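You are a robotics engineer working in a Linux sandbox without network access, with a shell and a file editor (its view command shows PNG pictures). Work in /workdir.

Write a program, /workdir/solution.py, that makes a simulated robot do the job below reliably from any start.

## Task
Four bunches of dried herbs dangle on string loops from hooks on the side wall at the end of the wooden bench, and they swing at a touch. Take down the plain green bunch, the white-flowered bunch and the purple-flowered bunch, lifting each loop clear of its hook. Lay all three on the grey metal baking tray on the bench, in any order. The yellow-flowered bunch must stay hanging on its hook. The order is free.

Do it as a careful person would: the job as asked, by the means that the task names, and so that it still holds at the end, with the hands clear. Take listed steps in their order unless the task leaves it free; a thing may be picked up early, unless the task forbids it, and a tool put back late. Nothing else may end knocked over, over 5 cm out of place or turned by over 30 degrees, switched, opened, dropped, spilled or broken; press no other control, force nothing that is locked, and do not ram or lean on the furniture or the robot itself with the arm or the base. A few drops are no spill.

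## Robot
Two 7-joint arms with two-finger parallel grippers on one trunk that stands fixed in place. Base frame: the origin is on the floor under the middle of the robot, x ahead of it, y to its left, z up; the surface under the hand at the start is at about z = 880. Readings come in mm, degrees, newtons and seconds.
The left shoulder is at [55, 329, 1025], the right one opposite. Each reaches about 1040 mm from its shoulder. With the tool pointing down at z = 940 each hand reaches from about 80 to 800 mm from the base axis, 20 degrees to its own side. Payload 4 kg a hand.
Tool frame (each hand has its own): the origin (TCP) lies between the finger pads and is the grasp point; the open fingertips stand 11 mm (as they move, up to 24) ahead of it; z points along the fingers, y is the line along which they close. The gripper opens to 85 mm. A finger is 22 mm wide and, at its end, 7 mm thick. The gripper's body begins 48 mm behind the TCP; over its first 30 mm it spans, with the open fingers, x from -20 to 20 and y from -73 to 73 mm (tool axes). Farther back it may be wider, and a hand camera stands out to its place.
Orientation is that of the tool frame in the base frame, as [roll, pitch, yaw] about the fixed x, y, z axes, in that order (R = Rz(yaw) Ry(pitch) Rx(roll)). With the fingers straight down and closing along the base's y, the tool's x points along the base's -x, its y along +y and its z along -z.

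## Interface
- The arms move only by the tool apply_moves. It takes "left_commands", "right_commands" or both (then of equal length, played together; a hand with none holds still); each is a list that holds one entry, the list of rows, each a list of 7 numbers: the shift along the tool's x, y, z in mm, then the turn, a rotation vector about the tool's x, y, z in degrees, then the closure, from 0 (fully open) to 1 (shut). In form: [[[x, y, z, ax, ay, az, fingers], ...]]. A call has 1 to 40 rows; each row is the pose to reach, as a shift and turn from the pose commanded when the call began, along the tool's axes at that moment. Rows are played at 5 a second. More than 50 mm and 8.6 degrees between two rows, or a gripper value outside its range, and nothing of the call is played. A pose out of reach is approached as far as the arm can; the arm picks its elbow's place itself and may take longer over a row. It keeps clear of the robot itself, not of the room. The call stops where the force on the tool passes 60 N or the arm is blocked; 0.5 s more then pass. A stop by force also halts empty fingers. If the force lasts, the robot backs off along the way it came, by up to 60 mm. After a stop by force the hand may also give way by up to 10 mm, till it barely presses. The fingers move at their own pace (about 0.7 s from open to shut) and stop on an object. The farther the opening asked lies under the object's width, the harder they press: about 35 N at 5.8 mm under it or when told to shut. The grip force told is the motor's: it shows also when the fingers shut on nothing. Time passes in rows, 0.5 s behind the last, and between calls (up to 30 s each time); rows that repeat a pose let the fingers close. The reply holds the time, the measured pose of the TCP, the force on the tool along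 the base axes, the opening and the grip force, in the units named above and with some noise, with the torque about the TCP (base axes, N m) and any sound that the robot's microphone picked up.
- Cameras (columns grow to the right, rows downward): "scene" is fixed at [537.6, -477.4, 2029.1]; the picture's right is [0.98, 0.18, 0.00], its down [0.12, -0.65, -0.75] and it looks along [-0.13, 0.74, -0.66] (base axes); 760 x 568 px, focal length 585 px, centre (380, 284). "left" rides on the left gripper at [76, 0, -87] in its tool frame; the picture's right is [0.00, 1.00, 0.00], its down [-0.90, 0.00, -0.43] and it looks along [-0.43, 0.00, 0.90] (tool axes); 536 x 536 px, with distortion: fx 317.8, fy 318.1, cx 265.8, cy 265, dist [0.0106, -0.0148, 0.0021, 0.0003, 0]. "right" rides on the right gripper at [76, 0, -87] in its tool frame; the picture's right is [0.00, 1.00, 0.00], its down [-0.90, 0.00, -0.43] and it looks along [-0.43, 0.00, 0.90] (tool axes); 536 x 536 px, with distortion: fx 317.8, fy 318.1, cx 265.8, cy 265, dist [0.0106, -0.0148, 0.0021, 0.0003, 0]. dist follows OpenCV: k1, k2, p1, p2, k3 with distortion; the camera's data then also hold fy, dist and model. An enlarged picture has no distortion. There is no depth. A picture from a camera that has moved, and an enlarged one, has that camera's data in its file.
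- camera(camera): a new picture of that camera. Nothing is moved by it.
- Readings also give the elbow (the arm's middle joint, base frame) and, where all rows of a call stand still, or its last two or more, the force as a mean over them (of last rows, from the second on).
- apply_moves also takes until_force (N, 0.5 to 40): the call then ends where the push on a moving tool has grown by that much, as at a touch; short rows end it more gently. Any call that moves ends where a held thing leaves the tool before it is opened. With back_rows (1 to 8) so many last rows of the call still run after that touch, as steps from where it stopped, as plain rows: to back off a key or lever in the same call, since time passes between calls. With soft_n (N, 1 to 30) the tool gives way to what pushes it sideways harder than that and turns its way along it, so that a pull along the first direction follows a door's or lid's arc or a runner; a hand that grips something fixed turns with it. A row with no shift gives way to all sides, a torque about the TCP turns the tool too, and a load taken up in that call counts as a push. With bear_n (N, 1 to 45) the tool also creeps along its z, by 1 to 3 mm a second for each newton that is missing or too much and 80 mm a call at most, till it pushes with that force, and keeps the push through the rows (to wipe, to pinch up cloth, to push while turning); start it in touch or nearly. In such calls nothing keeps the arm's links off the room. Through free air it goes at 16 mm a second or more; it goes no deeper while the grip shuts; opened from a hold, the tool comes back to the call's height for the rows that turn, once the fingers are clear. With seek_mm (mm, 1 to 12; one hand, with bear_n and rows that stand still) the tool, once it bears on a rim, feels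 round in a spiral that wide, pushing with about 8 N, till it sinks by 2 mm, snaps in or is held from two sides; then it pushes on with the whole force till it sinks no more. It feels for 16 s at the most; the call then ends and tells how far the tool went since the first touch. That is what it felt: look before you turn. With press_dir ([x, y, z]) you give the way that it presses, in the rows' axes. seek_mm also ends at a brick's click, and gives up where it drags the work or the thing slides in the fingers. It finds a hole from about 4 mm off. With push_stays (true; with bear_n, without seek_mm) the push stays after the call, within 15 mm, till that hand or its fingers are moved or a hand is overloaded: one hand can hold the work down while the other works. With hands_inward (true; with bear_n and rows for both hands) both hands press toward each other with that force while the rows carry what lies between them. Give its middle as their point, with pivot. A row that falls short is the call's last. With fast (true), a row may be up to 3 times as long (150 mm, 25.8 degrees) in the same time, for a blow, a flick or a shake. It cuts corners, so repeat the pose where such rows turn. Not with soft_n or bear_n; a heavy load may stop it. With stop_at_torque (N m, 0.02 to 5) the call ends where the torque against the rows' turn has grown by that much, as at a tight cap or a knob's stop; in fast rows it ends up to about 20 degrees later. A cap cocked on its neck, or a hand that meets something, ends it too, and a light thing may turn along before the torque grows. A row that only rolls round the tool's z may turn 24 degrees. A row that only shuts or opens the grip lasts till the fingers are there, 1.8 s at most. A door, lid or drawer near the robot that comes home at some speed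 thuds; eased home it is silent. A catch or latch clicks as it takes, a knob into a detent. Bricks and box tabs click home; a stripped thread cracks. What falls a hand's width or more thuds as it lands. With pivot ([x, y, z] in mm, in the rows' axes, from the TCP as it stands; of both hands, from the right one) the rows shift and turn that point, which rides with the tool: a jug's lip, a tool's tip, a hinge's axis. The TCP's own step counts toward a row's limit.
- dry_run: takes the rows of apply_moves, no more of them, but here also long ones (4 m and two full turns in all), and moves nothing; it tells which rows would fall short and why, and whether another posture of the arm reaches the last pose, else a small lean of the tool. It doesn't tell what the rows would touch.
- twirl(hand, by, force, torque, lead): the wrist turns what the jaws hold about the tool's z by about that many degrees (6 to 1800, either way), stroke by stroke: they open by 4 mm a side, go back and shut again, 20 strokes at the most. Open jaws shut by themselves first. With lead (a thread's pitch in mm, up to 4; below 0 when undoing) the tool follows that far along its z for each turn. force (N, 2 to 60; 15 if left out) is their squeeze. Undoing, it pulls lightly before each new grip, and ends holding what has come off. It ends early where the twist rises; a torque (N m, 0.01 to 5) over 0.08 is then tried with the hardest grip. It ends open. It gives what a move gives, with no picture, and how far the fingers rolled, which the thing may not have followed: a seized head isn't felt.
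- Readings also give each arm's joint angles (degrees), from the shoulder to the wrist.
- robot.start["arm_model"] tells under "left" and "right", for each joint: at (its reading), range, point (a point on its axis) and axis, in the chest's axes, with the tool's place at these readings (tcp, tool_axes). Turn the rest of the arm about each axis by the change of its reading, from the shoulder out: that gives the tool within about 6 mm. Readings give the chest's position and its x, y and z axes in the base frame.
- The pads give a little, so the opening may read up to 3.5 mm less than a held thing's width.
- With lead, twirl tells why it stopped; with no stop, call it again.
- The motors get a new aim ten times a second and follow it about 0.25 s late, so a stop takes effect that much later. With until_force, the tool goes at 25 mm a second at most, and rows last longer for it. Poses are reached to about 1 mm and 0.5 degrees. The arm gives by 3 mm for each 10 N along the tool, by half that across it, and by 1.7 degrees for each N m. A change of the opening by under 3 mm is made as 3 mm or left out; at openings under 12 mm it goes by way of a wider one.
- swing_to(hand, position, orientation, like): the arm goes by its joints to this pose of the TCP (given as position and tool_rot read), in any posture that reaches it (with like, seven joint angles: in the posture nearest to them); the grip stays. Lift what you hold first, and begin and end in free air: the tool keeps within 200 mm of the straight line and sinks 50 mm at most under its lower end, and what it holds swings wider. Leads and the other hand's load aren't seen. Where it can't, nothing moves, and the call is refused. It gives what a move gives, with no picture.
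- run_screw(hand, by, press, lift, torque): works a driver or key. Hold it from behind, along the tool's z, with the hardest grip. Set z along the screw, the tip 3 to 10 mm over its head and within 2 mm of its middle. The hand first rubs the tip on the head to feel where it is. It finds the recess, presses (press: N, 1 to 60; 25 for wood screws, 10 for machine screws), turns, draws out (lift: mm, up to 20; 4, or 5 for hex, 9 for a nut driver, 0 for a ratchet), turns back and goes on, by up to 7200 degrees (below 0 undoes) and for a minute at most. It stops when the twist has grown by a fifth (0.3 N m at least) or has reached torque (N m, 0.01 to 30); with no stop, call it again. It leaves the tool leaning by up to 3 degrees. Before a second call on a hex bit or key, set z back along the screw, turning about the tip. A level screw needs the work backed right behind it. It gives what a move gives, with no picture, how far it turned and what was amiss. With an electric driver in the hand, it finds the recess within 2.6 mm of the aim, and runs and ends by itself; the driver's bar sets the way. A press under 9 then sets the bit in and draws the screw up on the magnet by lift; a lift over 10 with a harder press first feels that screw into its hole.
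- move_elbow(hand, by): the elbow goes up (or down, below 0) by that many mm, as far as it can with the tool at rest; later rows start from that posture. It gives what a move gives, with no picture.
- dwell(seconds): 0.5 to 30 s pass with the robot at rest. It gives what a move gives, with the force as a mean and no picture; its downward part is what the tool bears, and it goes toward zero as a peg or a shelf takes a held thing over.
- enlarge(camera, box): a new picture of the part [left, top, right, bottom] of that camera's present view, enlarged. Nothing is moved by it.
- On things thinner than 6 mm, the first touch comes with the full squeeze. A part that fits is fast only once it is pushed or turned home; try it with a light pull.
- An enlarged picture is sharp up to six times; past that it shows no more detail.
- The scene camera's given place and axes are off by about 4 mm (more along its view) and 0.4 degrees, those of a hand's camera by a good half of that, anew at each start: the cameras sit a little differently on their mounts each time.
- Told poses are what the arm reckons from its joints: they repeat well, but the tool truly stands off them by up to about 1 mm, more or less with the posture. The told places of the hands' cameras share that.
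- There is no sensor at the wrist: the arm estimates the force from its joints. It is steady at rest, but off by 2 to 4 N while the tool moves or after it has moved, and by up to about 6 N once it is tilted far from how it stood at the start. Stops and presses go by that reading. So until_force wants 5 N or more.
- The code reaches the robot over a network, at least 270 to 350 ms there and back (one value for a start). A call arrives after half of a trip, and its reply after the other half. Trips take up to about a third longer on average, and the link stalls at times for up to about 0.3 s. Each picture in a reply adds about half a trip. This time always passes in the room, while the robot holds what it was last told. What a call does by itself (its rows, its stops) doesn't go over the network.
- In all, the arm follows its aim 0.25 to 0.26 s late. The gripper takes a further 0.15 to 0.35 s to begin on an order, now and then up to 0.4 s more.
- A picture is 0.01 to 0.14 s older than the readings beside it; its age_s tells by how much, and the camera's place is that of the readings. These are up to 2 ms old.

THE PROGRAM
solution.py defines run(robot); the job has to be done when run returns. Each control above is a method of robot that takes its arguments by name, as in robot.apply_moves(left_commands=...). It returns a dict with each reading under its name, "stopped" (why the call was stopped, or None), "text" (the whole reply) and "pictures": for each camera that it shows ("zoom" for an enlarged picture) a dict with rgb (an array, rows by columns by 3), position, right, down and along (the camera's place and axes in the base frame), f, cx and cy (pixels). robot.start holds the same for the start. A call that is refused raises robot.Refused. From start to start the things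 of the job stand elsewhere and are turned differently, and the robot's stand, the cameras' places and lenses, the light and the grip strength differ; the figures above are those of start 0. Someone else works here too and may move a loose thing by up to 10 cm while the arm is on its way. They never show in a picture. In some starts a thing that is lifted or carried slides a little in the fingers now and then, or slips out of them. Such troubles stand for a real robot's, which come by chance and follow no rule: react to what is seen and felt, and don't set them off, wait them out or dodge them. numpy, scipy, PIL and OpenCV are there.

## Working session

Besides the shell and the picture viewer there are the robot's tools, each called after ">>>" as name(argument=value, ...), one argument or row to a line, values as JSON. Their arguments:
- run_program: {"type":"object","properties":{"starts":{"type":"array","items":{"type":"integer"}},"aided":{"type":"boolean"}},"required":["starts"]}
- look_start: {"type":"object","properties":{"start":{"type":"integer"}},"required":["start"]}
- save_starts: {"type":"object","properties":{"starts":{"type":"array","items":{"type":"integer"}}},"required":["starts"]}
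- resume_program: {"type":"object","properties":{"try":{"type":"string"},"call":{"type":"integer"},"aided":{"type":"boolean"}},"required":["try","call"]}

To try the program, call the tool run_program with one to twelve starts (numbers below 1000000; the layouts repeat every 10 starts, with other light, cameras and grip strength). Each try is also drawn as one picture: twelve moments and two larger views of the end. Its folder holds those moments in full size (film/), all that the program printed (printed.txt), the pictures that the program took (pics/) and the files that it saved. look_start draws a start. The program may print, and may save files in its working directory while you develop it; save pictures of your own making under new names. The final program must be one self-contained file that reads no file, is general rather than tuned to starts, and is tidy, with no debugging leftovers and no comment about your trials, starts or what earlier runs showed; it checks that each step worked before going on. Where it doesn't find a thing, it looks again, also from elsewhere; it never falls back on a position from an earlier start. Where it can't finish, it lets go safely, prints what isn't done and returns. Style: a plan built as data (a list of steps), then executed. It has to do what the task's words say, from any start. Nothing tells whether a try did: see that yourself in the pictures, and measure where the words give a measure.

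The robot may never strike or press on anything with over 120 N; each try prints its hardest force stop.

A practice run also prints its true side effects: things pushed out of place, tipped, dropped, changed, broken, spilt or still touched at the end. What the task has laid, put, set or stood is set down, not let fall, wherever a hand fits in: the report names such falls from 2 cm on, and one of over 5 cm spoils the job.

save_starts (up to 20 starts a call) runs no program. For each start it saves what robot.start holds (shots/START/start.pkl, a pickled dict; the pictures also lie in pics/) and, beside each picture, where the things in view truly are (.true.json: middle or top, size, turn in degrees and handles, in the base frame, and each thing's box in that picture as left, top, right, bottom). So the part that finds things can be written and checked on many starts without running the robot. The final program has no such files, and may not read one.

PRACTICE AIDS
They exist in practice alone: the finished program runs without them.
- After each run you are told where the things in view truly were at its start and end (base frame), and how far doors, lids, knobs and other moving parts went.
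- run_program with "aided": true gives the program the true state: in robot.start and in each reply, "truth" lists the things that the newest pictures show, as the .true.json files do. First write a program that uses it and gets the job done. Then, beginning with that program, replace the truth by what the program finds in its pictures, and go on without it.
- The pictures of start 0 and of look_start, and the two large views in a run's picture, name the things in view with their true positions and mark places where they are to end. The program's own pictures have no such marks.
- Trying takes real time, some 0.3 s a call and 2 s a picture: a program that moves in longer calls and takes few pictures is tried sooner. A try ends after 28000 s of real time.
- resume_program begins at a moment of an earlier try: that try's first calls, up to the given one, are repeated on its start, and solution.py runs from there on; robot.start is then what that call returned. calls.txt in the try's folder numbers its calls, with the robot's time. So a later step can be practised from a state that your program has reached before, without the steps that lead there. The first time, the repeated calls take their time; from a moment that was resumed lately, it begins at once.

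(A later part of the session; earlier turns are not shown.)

View /workdir/dev/m0.png

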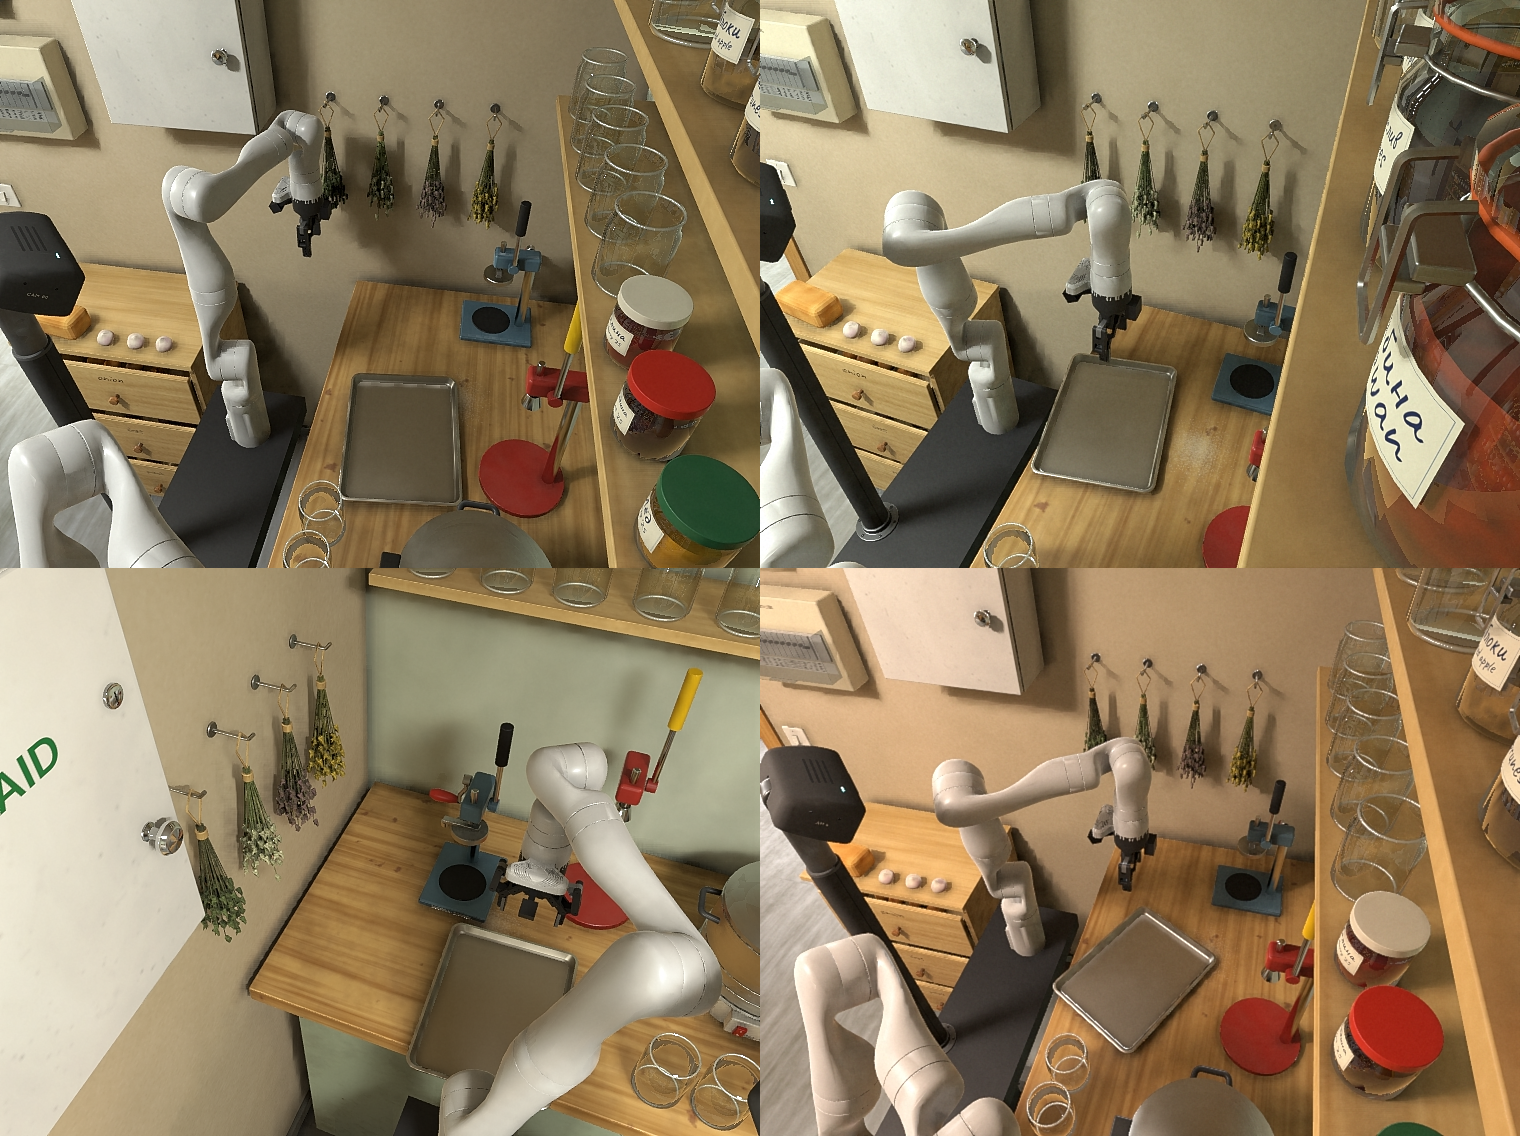

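View /workdir/dev/m1.png

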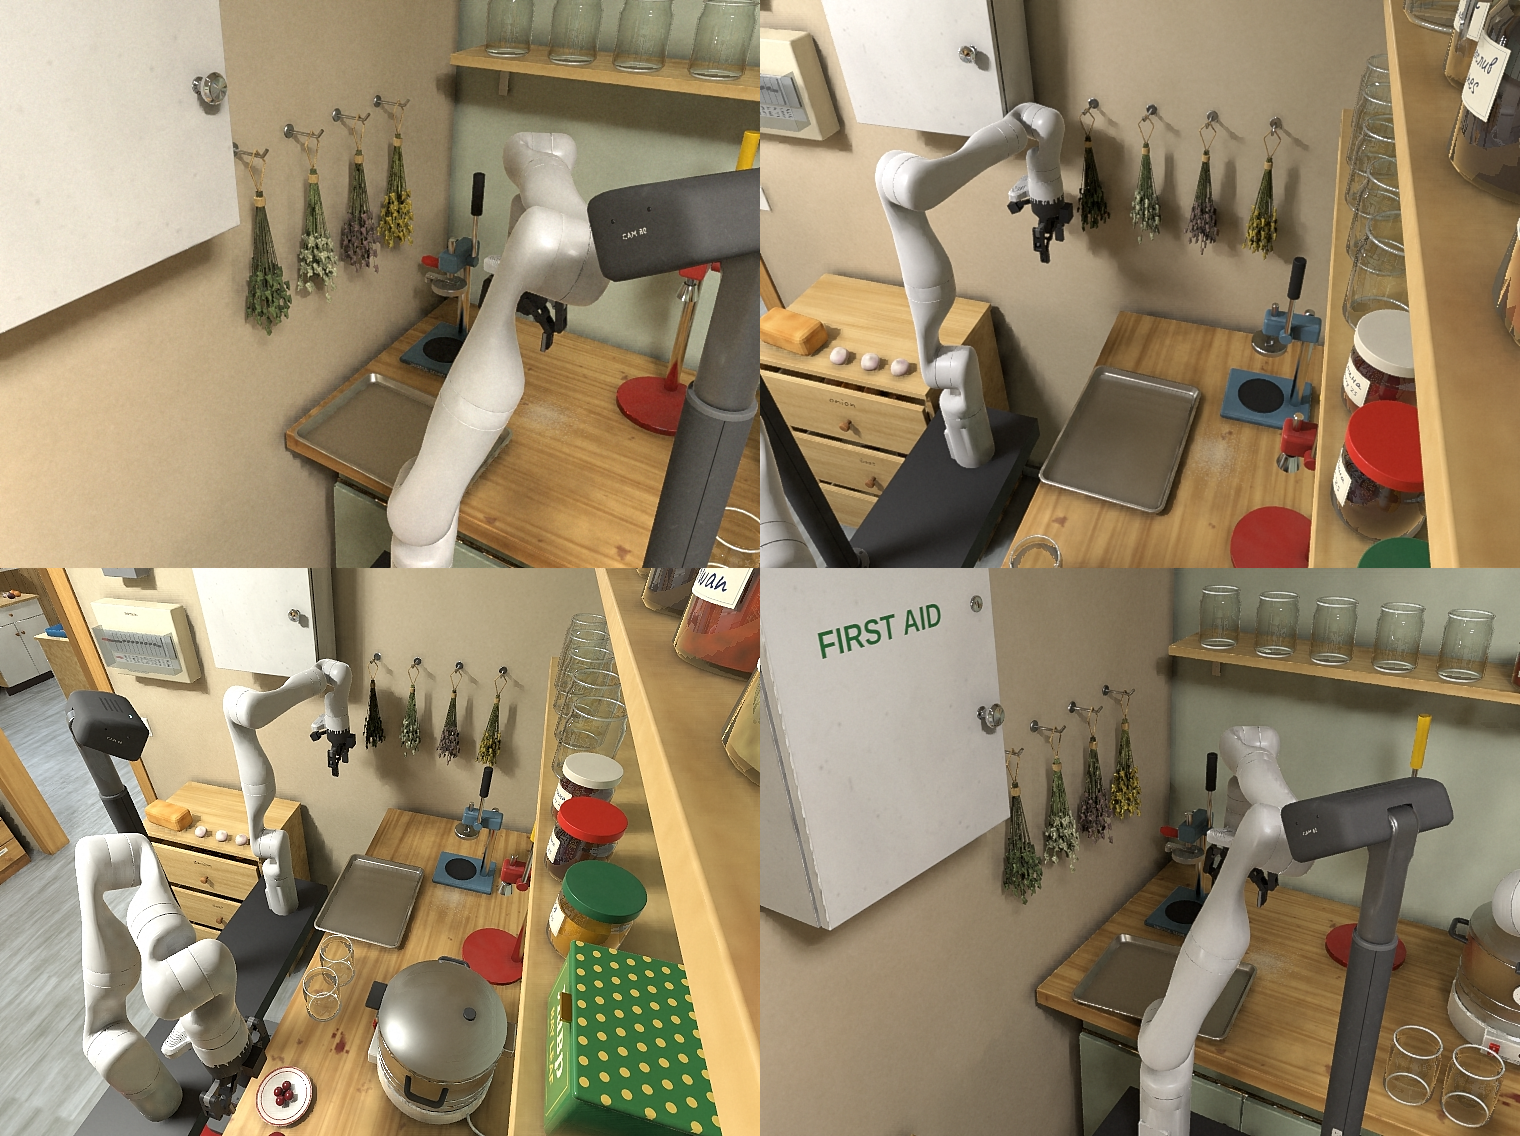

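View /workdir/dev/m2.png

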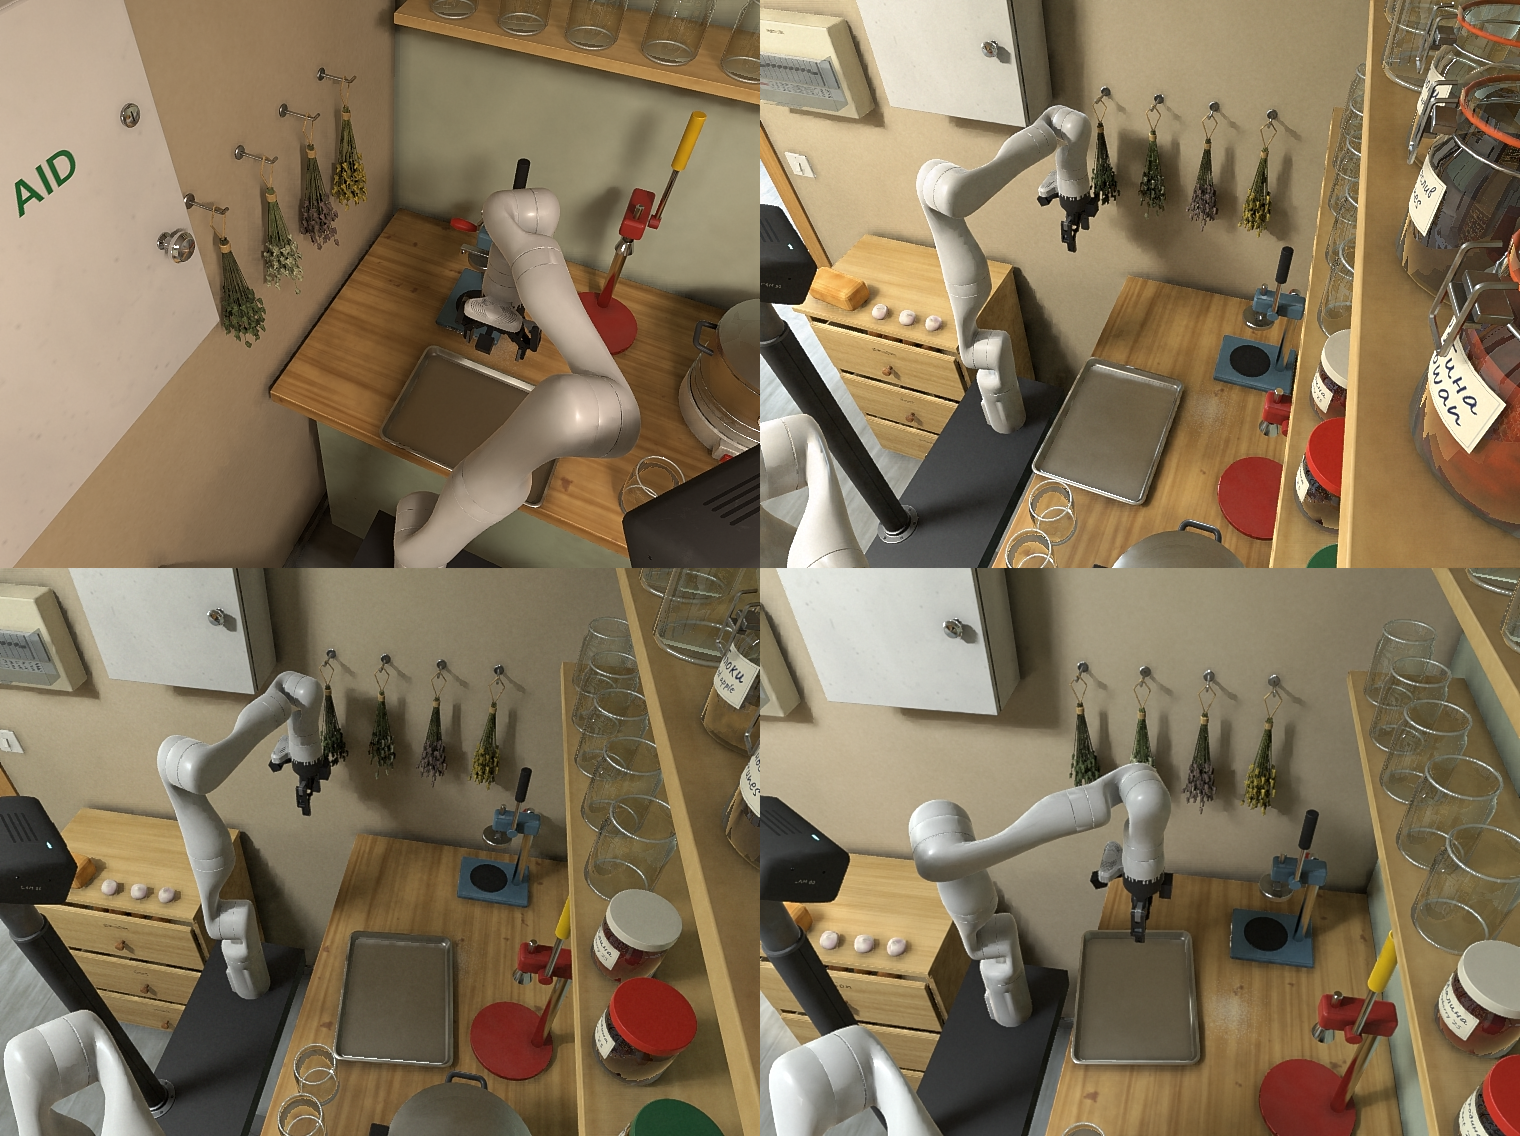

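View /workdir/dev/m3.png

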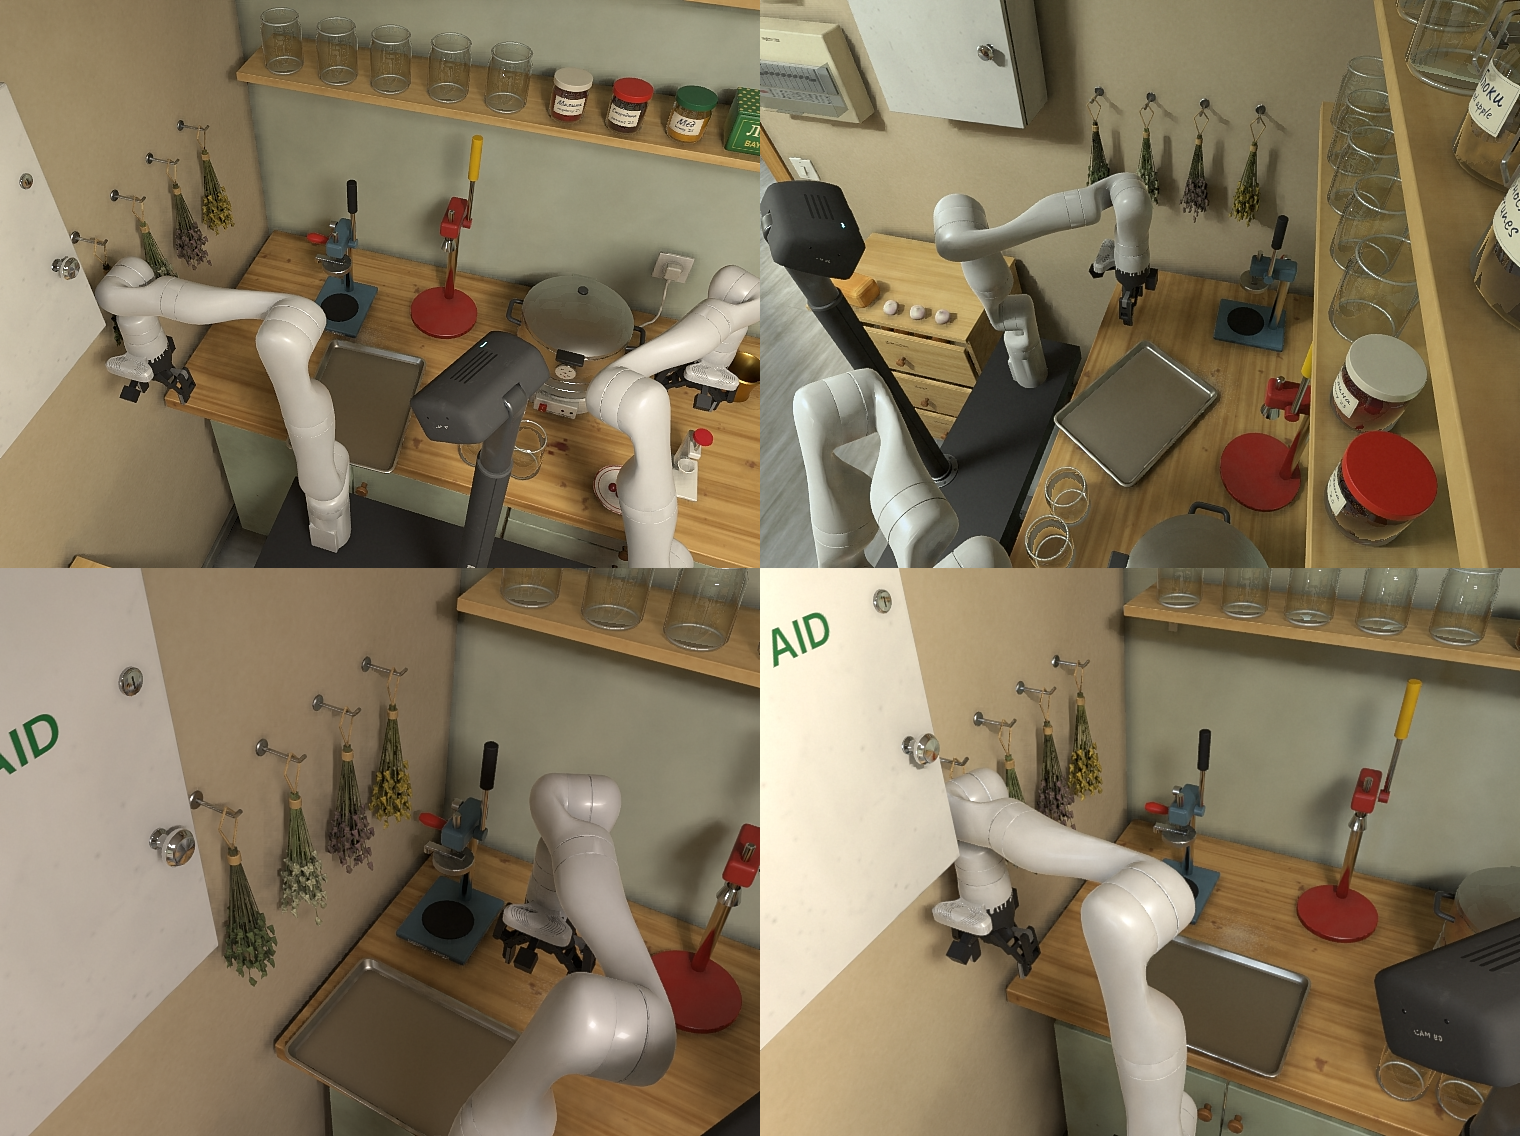

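```bash
cd /workdir && cat > dev/util.py <<'EOF'
import pickle, json, numpy as np, cv2
from PIL import Image
def load(s):
    d=pickle.load(open(f'/workdir/shots/{s}/start.pkl','rb'))
    t=json.load(open(f'/workdir/shots/{s}/pics/000_scene.true.json'))['things']
    return d,{o['name']:o for o in t}
def off(s):
    return np.array(load(s)[1]['dried tansy bunch']['centre'])-np.array([580,780,1295.])
def ray(p,u,v):
    K=np.array([[p['f'],0,p['cx']],[0,p.get('fy',p['f']),p['cy']],[0,0,1.]])
    x,y=cv2.undistortPoints(np.array([[[u,v]]],float),K,np.array(p.get('dist',np.zeros(5)),float))[0,0]
    d=np.array(p['along'])+x*np.array(p['right'])+y*np.array(p['down'])
    return np.array(p['position'],float),d/np.linalg.norm(d)
def tri(rays):
    A=np.zeros((3,3));b=np.zeros(3)
    for o,d in rays:
        M=np.eye(3)-np.outer(d,d);A+=M;b+=M@o
    X=np.linalg.solve(A,b)
    return X.round(1),[round(float(np.linalg.norm(np.cross(X-o,d))),1) for o,d in rays]
def sray(s,u,v):
    o,d=ray(load(s)[0]['pictures']['scene'],u,v); return o-off(s),d
def onplane(r,ax,val):
    o,d=r; return (o+d*(val-o[ax])/d[ax]).round(1)
def loadpic(path):
    p=json.load(open(path.replace('.png','.json')))
    p['rgb']=np.array(Image.open(path).convert('RGB'))
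    for k in ('position','right','down','along'): p[k]=np.array(p[k])
    return p
EOF
cd dev && python3 -c "
from util import *
print('hook4 rose',tri([sray(0,495,108),sray(2,293,641-568),sray(4,377,101),sray(1,1275-760,124)]))
print('hook4 tip',tri([sray(2,330,643-568),sray(4,407,100),sray(8,355,77),sray(14,407,669-568)]))
print('cab corner',tri([sray(0,255,134),sray(2,202,918-568),sray(4,239,224),sray(1,1007-760,132)]))
print('cab knob',tri([sray(0,219,57),sray(2,168,837-568),sray(4,214,89),sray(1,968-760,46)]))
print('blue lever top',tri([sray(0,526,203),sray(2,507,725-568),sray(4,478,174),sray(1,1290-760,254)]))
for s,u,v in [(8,524,161),(9,1285-760,249),(3,1280-760,782-568),(5,1299-760,259),(6,487,769-568),(7,1212-760,754-568)]:
    print(s,onplane(sray(s,u,v),2,1270))
print('red lever top',tri([sray(2,695,671-568),sray(12,477,137),sray(15,1414-760,682-568),sray(7,1424-760,715-568)]))
print('shelf corner',tri([sray(0,556,97),sray(2,370,575-568),sray(4,451,57),sray(12,237,72)]))
print('bench corner',onplane(sray(0,357,282),2,880),onplane(sray(2,250,990-568),2,880))
print('bench back corner',onplane(sray(2,373,784-568),2,880))
print('blue base',[onplane(sray(0,u,v),2,895) for u,v in [(461,301),(460,340),(532,346)]])
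print('red base',[onplane(sray(0,u,v),2,895) for u,v in [(479,475),(565,485)]])
print('jar2',onplane(sray(0,320,497),2,998))
print('red head',tri([sray(0,535,372),sray(12,452,203),sray(2,633,757-568)]))
print('blue disc',tri([sray(0,497,274),sray(12,337,265),sray(2,469,828-568)]))
print('mast head', tri([ray(load(4)[0]['pictures']['scene'],634,233),ray(load(0)[0]['pictures']['scene'],37,297)]))
"

```

```text
hook4 rose (array([ 572.7,  815.6, 1445.9]), [2.2, 3.8, 3.8, 2.5])
hook4 tip (array([ 580.5,  757.9, 1452.5]), [2.5, 7.2, 6.8, 2.7])
cab corner (array([  42.4,  674.1, 1407. ]), [4.0, 6.4, 5.4, 3.3])
cab knob (array([   2.1,  649.1, 1587.2]), [3.5, 5.8, 4.2, 3.2])
blue lever top (array([ 640.8,  540.8, 1340.8]), [32.2, 85.0, 76.2, 20.6])
8 [ 722.9  471.2 1270. ]
9 [ 668.5  591.7 1270. ]
3 [ 669.1  675.6 1270. ]
5 [ 667.2  593.8 1270. ]
6 [ 594.7  547.9 1270. ]
7 [ 750.4  647.4 1270. ]
red lever top (array([ 729.5,  192.4, 1441.9]), [1.8, 4.6, 5.2, 3.9])
shelf corner (array([ 693.9,  725.3, 1519.8]), [2.3, 4.5, 4.1, 3.5])
bench corner [241.5 797.  880. ] [237.  804.2 880. ]
bench back corner [880.6 804.3 880. ]
blue base [array([551.8, 752.1, 895. ]), array([560.2, 601. , 895. ]), array([746.9, 612.5, 895. ])]
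red base [array([629.4, 214.5, 895. ]), array([808.9, 222.9, 895. ])]
jar2 [328.4  53.3 998. ]
red head (array([ 698. ,  224.9, 1264.6]), [23.7, 10.0, 17.4])
blue disc (array([ 586.3,  491.4, 1151.5]), [65.5, 40.8, 27.1])
mast head (array([ -36.1,   59.2, 1497.1]), [38.2, 38.2])
```

```bash
cd /workdir/dev && cat >> util.py <<'EOF'
def proj(p,P):
    P=np.asarray(P,float); d=P-np.array(p['position'])
    z=d@np.array(p['along']); x=d@np.array(p['right'])/z; y=d@np.array(p['down'])/z
    if 'dist' in p:
        k1,k2,p1,p2,k3=p['dist']; r2=x*x+y*y; g=1+k1*r2+k2*r2*r2+k3*r2**3
        x,y=x*g+2*p1*x*y+p2*(r2+2*x*x), y*g+p1*(r2+2*y*y)+2*p2*x*y
    return np.stack([p['f']*x+p['cx'],p.get('fy',p['f'])*y+p['cy']],-1)
def top(p,z=885,x0=100,x1=900,y0=-100,y1=900,res=2.5):
    xs=np.arange(x0,x1,res); ys=np.arange(y1,y0,-res)
    X,Y=np.meshgrid(xs,ys); uv=proj(p,np.stack([X,Y,np.full_like(X,z)],-1)).astype(np.float32)
    return cv2.remap(np.ascontiguousarray(p['rgb']),uv[...,0],uv[...,1],cv2.INTER_LINEAR)
EOF
python3 -c "
from util import *
ims=[]
for s in [0,11,12,13,14,5,6,7,18,19]:
    o=off(s); d,t=load(s)
    im=top(d['pictures']['scene'],x0=150+o[0],x1=900+o[0],y0=-100+o[1],y1=900+o[1]).copy()
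    for x in range(200,900,100): cv2.line(im,(int((x-150)/2.5),0),(int((x-150)/2.5),8),(255,255,0),1)
    for y in range(0,900,100): cv2.line(im,(0,int((900-y)/2.5)),(8,int((900-y)/2.5)),(255,255,0),1)
    cv2.putText(im,str(s),(20,40),0,1,(0,255,255),2)
    ims.append(im)
Image.fromarray(np.vstack([np.hstack(ims[:5]),np.hstack(ims[5:])])).save('tops.png')
for s in range(10):
    d,t=load(s); print(s,off(s),{k:(np.array(v['centre'])-off(s)).tolist() for k,v in t.items() if k in('baking tray','washed jar','jar steriliser')}, [k for k in t if 'herr' not in k and 'bunch' not in k and 'steril' not in k])
"

```

```text
0 [0. 0. 0.] {'baking tray': [453.0, 290.0, 889.0], 'washed jar': [330.0, -50.0, 939.0], 'jar steriliser': [621.0, -100.0, 985.0]} ['baking tray', 'pitter plunger', 'washed jar']
1 [   0. -100.    0.] {'baking tray': [361.0, 425.0, 889.0], 'washed jar': [330.0, -50.0, 939.0]} ['baking tray', 'pitter plunger', 'washed jar', 'seamer ram']
2 [-50.   0.   0.] {'baking tray': [370.0, 349.0, 889.0]} ['baking tray', 'pitter plunger', 'seamer ram', 'seamer lever', 'capper ram']
3 [   0. -100.    0.] {'baking tray': [410.0, 319.0, 889.0], 'washed jar': [330.0, -50.0, 939.0], 'jar steriliser': [621.0, -100.0, 985.0]} ['baking tray', 'pitter plunger', 'washed jar']
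4 [ -50. -100.    0.] {'baking tray': [346.0, 610.0, 889.0], 'washed jar': [330.0, -50.0, 939.0], 'jar steriliser': [621.0, -100.0, 985.0]} ['baking tray', 'pitter plunger', 'washed jar']
5 [ 50. -50.   0.] {'baking tray': [373.0, 414.0, 889.0], 'washed jar': [330.0, 50.0, 939.0]} ['baking tray', 'pitter plunger', 'washed jar']
6 [50.  0.  0.] {'baking tray': [332.0, 330.0, 889.0], 'washed jar': [330.0, -50.0, 939.0], 'jar steriliser': [621.0, -100.0, 985.0]} ['baking tray', 'pitter plunger', 'washed jar']
7 [ -50. -100.    0.] {'baking tray': [378.0, 567.0, 889.0], 'washed jar': [330.0, -50.0, 939.0], 'jar steriliser': [621.0, -100.0, 985.0]} ['baking tray', 'pitter plunger', 'washed jar']
8 [  0. -50.   0.] {'baking tray': [362.0, 383.0, 889.0], 'washed jar': [330.0, -50.0, 939.0]} ['baking tray', 'pitter plunger', 'seamer ram', 'washed jar', 'seamer lever']
9 [0. 0. 0.] {'baking tray': [365.0, 303.0, 889.0], 'washed jar': [330.0, -50.0, 939.0], 'jar steriliser': [621.0, -100.0, 985.0]} ['baking tray', 'pitter plunger', 'washed jar']
```

View /workdir/dev/tops.png

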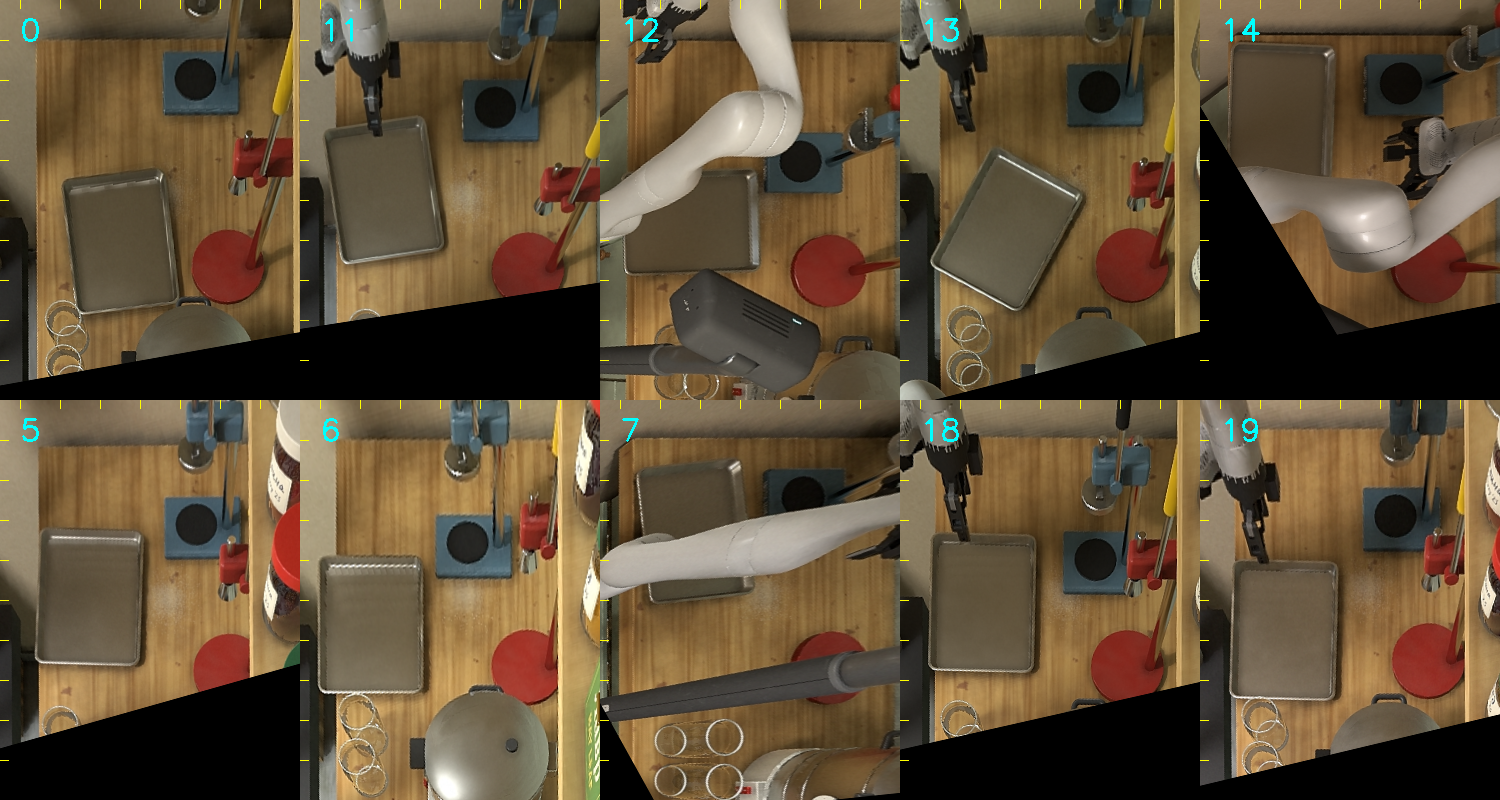

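```bash
cd /workdir/dev && cat > kin.py <<'EOF'
import numpy as np
from scipy.spatial.transform import Rotation as Ro, Slerp
from util import *
class Arm:
    def __init__(s,start):
        m=start['arm_model']['left']; c=np.array(start['chest position'])
        s.at=np.array(m['at']); s.pt=np.array(m['point'])+c; s.ax=np.array(m['axis']); s.ax/=np.linalg.norm(s.ax,axis=1)[:,None]
        s.tcp=np.array(m['tcp'])+c; s.R=np.array(m['tool_axes']).T; s.rng=np.array(m['range'])
    def fk(s,q):
        R=np.eye(3); t=np.zeros(3); P=[];A=[]
        for i in range(7):
            p=R@s.pt[i]+t; a=R@s.ax[i]; P.append(p);A.append(a)
            Ri=Ro.from_rotvec(a*np.radians(q[i]-s.at[i])).as_matrix()
            R=Ri@R; t=Ri@(t-p)+p
        return R@s.tcp+t,R@s.R,np.array(P),np.array(A)
    def ik(s,q,p,R,n=6):
        q=np.array(q,float)
        for _ in range(n):
            x,Rc,P,A=s.fk(q)
            J=np.vstack([np.cross(A,x-P).T/300,A.T])
            e=np.r_[(p-x)/300,Ro.from_matrix(R@Rc.T).as_rotvec()]
            q+=np.degrees(J.T@np.linalg.solve(J@J.T+1e-4*np.eye(6),e))
        return q
    def path(s,q,p1,R1,n=25):
        p0,R0,_,_=s.fk(q); sl=Slerp([0,1],Ro.from_matrix([R0,R1])); out=[]
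        for t in np.linspace(0,1,n)[1:]:
            q=s.ik(q,p0+(np.array(p1)-p0)*t,sl(t).as_matrix(),3); out.append(q)
        return np.array(out)
def frame(z,x):
    z=np.array(z,float);z/=np.linalg.norm(z);x=np.array(x,float);x-=z*(x@z);x/=np.linalg.norm(x)
    return np.c_[x,np.cross(z,x),z]
if __name__=='__main__':
    np.set_printoptions(suppress=True,precision=0,linewidth=200)
    for s in range(20): print(s,load(s)[0]['left_joint angles'],load(s)[0]['left_elbow'])
    for s in (0,4):
        d,t=load(s); a=Arm(d); q=a.at; o=off(s)
        D=frame([0,0,-1],[-1,0,0]); Dy=frame([0,0,-1],[0,1,0]); H=frame([0,1,0],[0,0,1])
        tr=np.array(t['baking tray']['centre'])
        for name,p,R in [('home',[374,335,1200],D),('home2',[374,335,1200],Dy),('survey',[380,400,1367],H),('pre',np.array([190,680,1367])+o,H),('mint',np.array([190,780,1367])+o,H),('out',np.array([190,700,1390])+o,H),('over',np.array([380,650,1300])+o,H),('above',tr+[0,70,200],Dy),('lay',tr+[-70,70,20],Dy)]:
            Q=a.path(q,p,R); q=Q[-1]; print(s,name,q,a.fk(q)[2][3],np.abs(Q).max(0))
EOF
python3 kin.py
```

```text
0 [-101.6, 5.4, -32.3, 86.4, 2.9, 89.1, -110.6] [47.0, 364.1, 1444.1]
1 [-107.8, -18.1, -79.9, 89.8, -17.9, 93.3, -152.5] [92.1, 197.0, 1422.9]
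2 [-109.8, -22.0, -76.3, 89.8, -21.5, 95.2, -147.6] [106.0, 172.9, 1413.1]
3 [-107.7, -18.1, -79.9, 89.8, -17.8, 93.2, -152.5] [91.1, 197.1, 1423.1]
4 [-107.7, -18.1, -79.9, 89.8, -17.9, 93.2, -152.6] [92.1, 197.0, 1423.0]
5 [-101.6, 5.3, -32.3, 86.4, 2.8, 89.1, -110.6] [47.0, 364.0, 1444.0]
6 [-98.1, 5.0, -28.3, 86.5, 2.4, 89.1, -110.1] [49.0, 363.0, 1444.2]
7 [-108.8, -20.4, -77.7, 89.8, -20.1, 94.4, -149.6] [99.1, 181.9, 1416.9]
8 [-109.7, -22.0, -76.3, 89.8, -21.5, 95.2, -147.5] [105.9, 171.9, 1412.0]
9 [-101.6, 5.4, -32.3, 86.4, 2.8, 89.1, -110.6] [46.1, 365.0, 1443.9]
10 [-101.6, 5.4, -32.3, 86.4, 2.8, 89.0, -110.7] [46.9, 363.8, 1443.8]
11 [-107.8, -18.1, -79.9, 89.9, -17.8, 93.3, -152.6] [92.0, 197.1, 1423.2]
12 [-102.0, 4.4, -13.3, 86.7, 1.1, 88.9, -91.3] [48.0, 359.1, 1443.8]
13 [-107.8, -18.1, -79.9, 89.8, -17.9, 93.2, -152.6] [92.1, 197.1, 1422.9]
14 [-107.8, -18.1, -79.8, 89.8, -17.9, 93.3, -152.6] [92.0, 197.0, 1423.0]
15 [-101.7, 5.3, -32.3, 86.4, 2.8, 89.0, -110.6] [47.1, 363.1, 1443.9]
16 [-109.7, -22.0, -76.3, 89.8, -21.5, 95.2, -147.6] [106.0, 172.9, 1413.3]
17 [-107.8, -18.1, -79.9, 89.8, -17.9, 93.3, -152.6] [91.9, 196.9, 1422.9]
18 [-109.7, -22.0, -76.3, 89.8, -21.5, 95.2, -147.6] [105.9, 173.0, 1413.0]
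19 [-108.8, -20.4, -77.7, 89.8, -20.0, 94.4, -149.6] [99.0, 182.1, 1416.9]
0 home [ -69.   10.  -82.   76.   10.  103. -190.] [  74.  397. 1440.] [101.  10.  87.  90.  10. 103. 190.]
0 home2 [ -62.   30. -108.   76.   30.  111. -127.] [ 144.  515. 1394.] [ 70.  30. 108.  76.  30. 111. 187.]
0 survey [  -6.   23.  -63.   88.   97.  147. -106.] [ 220.  357. 1413.] [ 59.  28. 106.  88.  97. 147. 126.]
0 pre [-43. -26. -12. 122.  89.  58. -98.] [ -78.  210. 1404.] [ 47.  26.  71. 122.  95. 145. 109.]
0 mint [ -45.  -16.    2.  118.  102.   45. -106.] [ -27.  251. 1429.] [ 45.  25.  12. 122. 102.  58. 106.]
0 out [-43. -24.  -9. 117.  89.  55. -94.] [ -71.  216. 1408.] [ 45.  24.   9. 118. 102.  55. 106.]
0 over [ -34.    8.  -36.  111.   93.   93. -117.] [ 101.  365. 1442.] [ 43.  23.  36. 118.  93.  93. 117.]
0 above [-40.  17. -49.  85.  13.  84. -98.] [ 144.  412. 1429.] [ 40.  17.  49. 109.  89.  97. 115.]
0 lay [ -42.   19.  -45.  119.   18.   49. -104.] [ 154.  424. 1424.] [ 44.  19.  49. 119.  18.  83. 104.]
4 home [-112.  -17.  -82.   76.  -17.  106. -154.] [  98.  209. 1426.] [112.  18.  82.  89.  18. 106. 154.]
4 home2 [-119.   -6. -107.   76.   -5.  102.  -79.] [  71.  282. 1443.] [119.  16. 107.  76.  16. 105. 152.]
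4 survey [ -95.  -29. -100.   88.   61.   94.  -93.] [  67.  117. 1388.] [117.  29. 108.  88.  61. 107.  93.]
4 pre [-31. -38. -21. 124.  77.  76. -87.] [-167.  202. 1355.] [ 93.  38.  98. 124.  77. 100. 100.]
4 mint [-28. -32.  -0. 125.  91.  62. -93.] [-140.  228. 1381.] [ 31.  38.  20. 125.  91.  76.  93.]
4 out [-30. -37. -16. 120.  79.  74. -84.] [-162.  209. 1361.] [ 30.  37.  16. 125.  91.  74.  92.]
4 over [ -36.    4.  -56.  115.   83.  109. -119.] [  73.  350. 1445.] [ 40.  36.  56. 121.  83. 109. 119.]
4 above [-56.   5. -10.  94.   1.  82. -44.] [  74.  361. 1444.] [ 56.   9.  56. 114.  80. 106. 117.]
4 lay [-62.  11.  -7. 124.   2.  46. -35.] [  91.  400. 1438.] [ 62.  11.  10. 124.   2.  80.  44.]
```

```bash
cd /workdir && cat > solution.py <<'EOF'
import numpy as np, pickle
from scipy.spatial.transform import Rotation as Ro, Slerp

def frame(z,x):
    z=np.array(z,float);z/=np.linalg.norm(z);x=np.array(x,float);x-=z*(x@z);x/=np.linalg.norm(x)
    return np.c_[x,np.cross(z,x),z]

class H:
    def __init__(s,robot):
        s.r=robot; s.st=robot.start; s.c=0.0; s.log=[]
    def pose(s):
        return np.array(s.st['left_position']),Ro.from_euler('xyz',s.st['left_tool_rot'],degrees=True).as_matrix()
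    def show(s,name):
        t=s.st
        print(name,t['time'],t['left_position'],t['left_tool_rot'],'F',t['left_contact_force'],'T',t['left_ft_torque'],'w',t['left_grip_width'],t['left_gripper_force'],'q',t['left_joint angles'],t['left_elbow'],t['stopped'],list(t.get('pictures',{})))
    def move(s,name,p,R,step=30,ang=7,width=None,**kw):
        p0,R0=s.pose(); p=np.array(p,float)
        if width is not None: s.c=1-width/85
        d=R0.T@(p-p0); rv=Ro.from_matrix(R0.T@R).as_rotvec(degrees=True)
        n=int(max(1,np.ceil(np.linalg.norm(d)/step),np.ceil(np.linalg.norm(rv)/ang)))
        rows=[[*(d*k/n),*(rv*k/n),s.c] for k in range(1,n+1)]
        s.st=s.r.apply_moves(left_commands=[np.array(rows).tolist()],**kw); s.show(name)
        e=np.linalg.norm(s.pose()[0]-p)
        if e>3: print('  MISS',e,s.st['text'])
    def grip(s,name,w):
        s.c=1-w/85
        s.st=s.r.apply_moves(left_commands=[[[0,0,0,0,0,0,s.c]]*3]); s.show(name)
    def pic(s,name,cam='left',box=None):
        r=s.r.camera(camera=cam) if box is None else s.r.enlarge(camera=cam,box=box)
        print('PIC',name,list(r['pictures']),[k for k in r if k!='pictures'] if name=='tray' else '')
        for o in r.get('truth',[]):
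            if 'bunch' in o['name']: print('    ',o['name'],o['centre'],o['yaw'],o['tilt'],o['handles'])
        return r

def run(robot):
    h=H(robot)
    tr=robot.start['truth']
    if isinstance(tr,dict): tr=tr['things']
    T={o['name']:o for o in tr}
    D=frame([0,0,-1],[-1,0,0]); Dy=frame([0,0,-1],[0,1,0]); Hh=frame([0,1,0],[0,0,1])
    p0,R0=h.pose()
    if p0[1]>500: h.move('back',p0+[0,-90,0],R0)
    h.move('home',[374,335,1200],Dy)
    h.pic('tray')
    h.move('survey',[380,380,1367],Hh)
    h.pic('s1')
    b=T['dried oregano bunch']['box']
    box=[b[0]-50,b[1]-30,b[0]+70,b[1]+60]
    h.pic('z','scene',box)
    h.move('survey2',[260,400,1367],Hh)
    h.pic('s2')
    g=np.array(T['dried oregano bunch']['handles'][0])
    h.move('pre',g+[0,-110,0],Hh); h.pic('pre')
    h.move('in',g+[0,-6,0],Hh,step=15); h.pic('in')
    h.grip('grip',26); h.grip('grip',15); h.pic('grip'); h.pic('z','scene',box)
    h.move('lift',g+[0,-6,24],Hh,step=5); h.pic('lift'); h.pic('z','scene',box)
    h.move('out',g+[0,-70,28],Hh,step=5,until_force=8); h.pic('out'); h.pic('z','scene',box)
    c=np.array(T['baking tray']['centre']); yaw=(T['baking tray']['yaw'])%180
    ax=np.array([np.cos(np.radians(yaw)),np.sin(np.radians(yaw)),0])
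    L=frame([0,0,-1],ax)
    L=L@Ro.from_euler('y',-6,degrees=True).as_matrix()
    h.move('over',[350,g[1]-150,1370],Hh)
    h.move('above',c+ax*70+[0,0,230],L); h.pic('above')
    h.move('low',c+ax*70+[0,0,70],L); h.pic('low')
    for z in (45,35,28,22):
        h.move('lay',c+ax*70+[0,0,z],L,step=5,until_force=8); h.pic('lay')
    h.grip('open',50); h.pic('open')
    h.move('up',c+ax*70+[0,0,300],L,width=50); h.pic('up'); h.pic('sc','scene')
EOF
```

```text
(no output)
```

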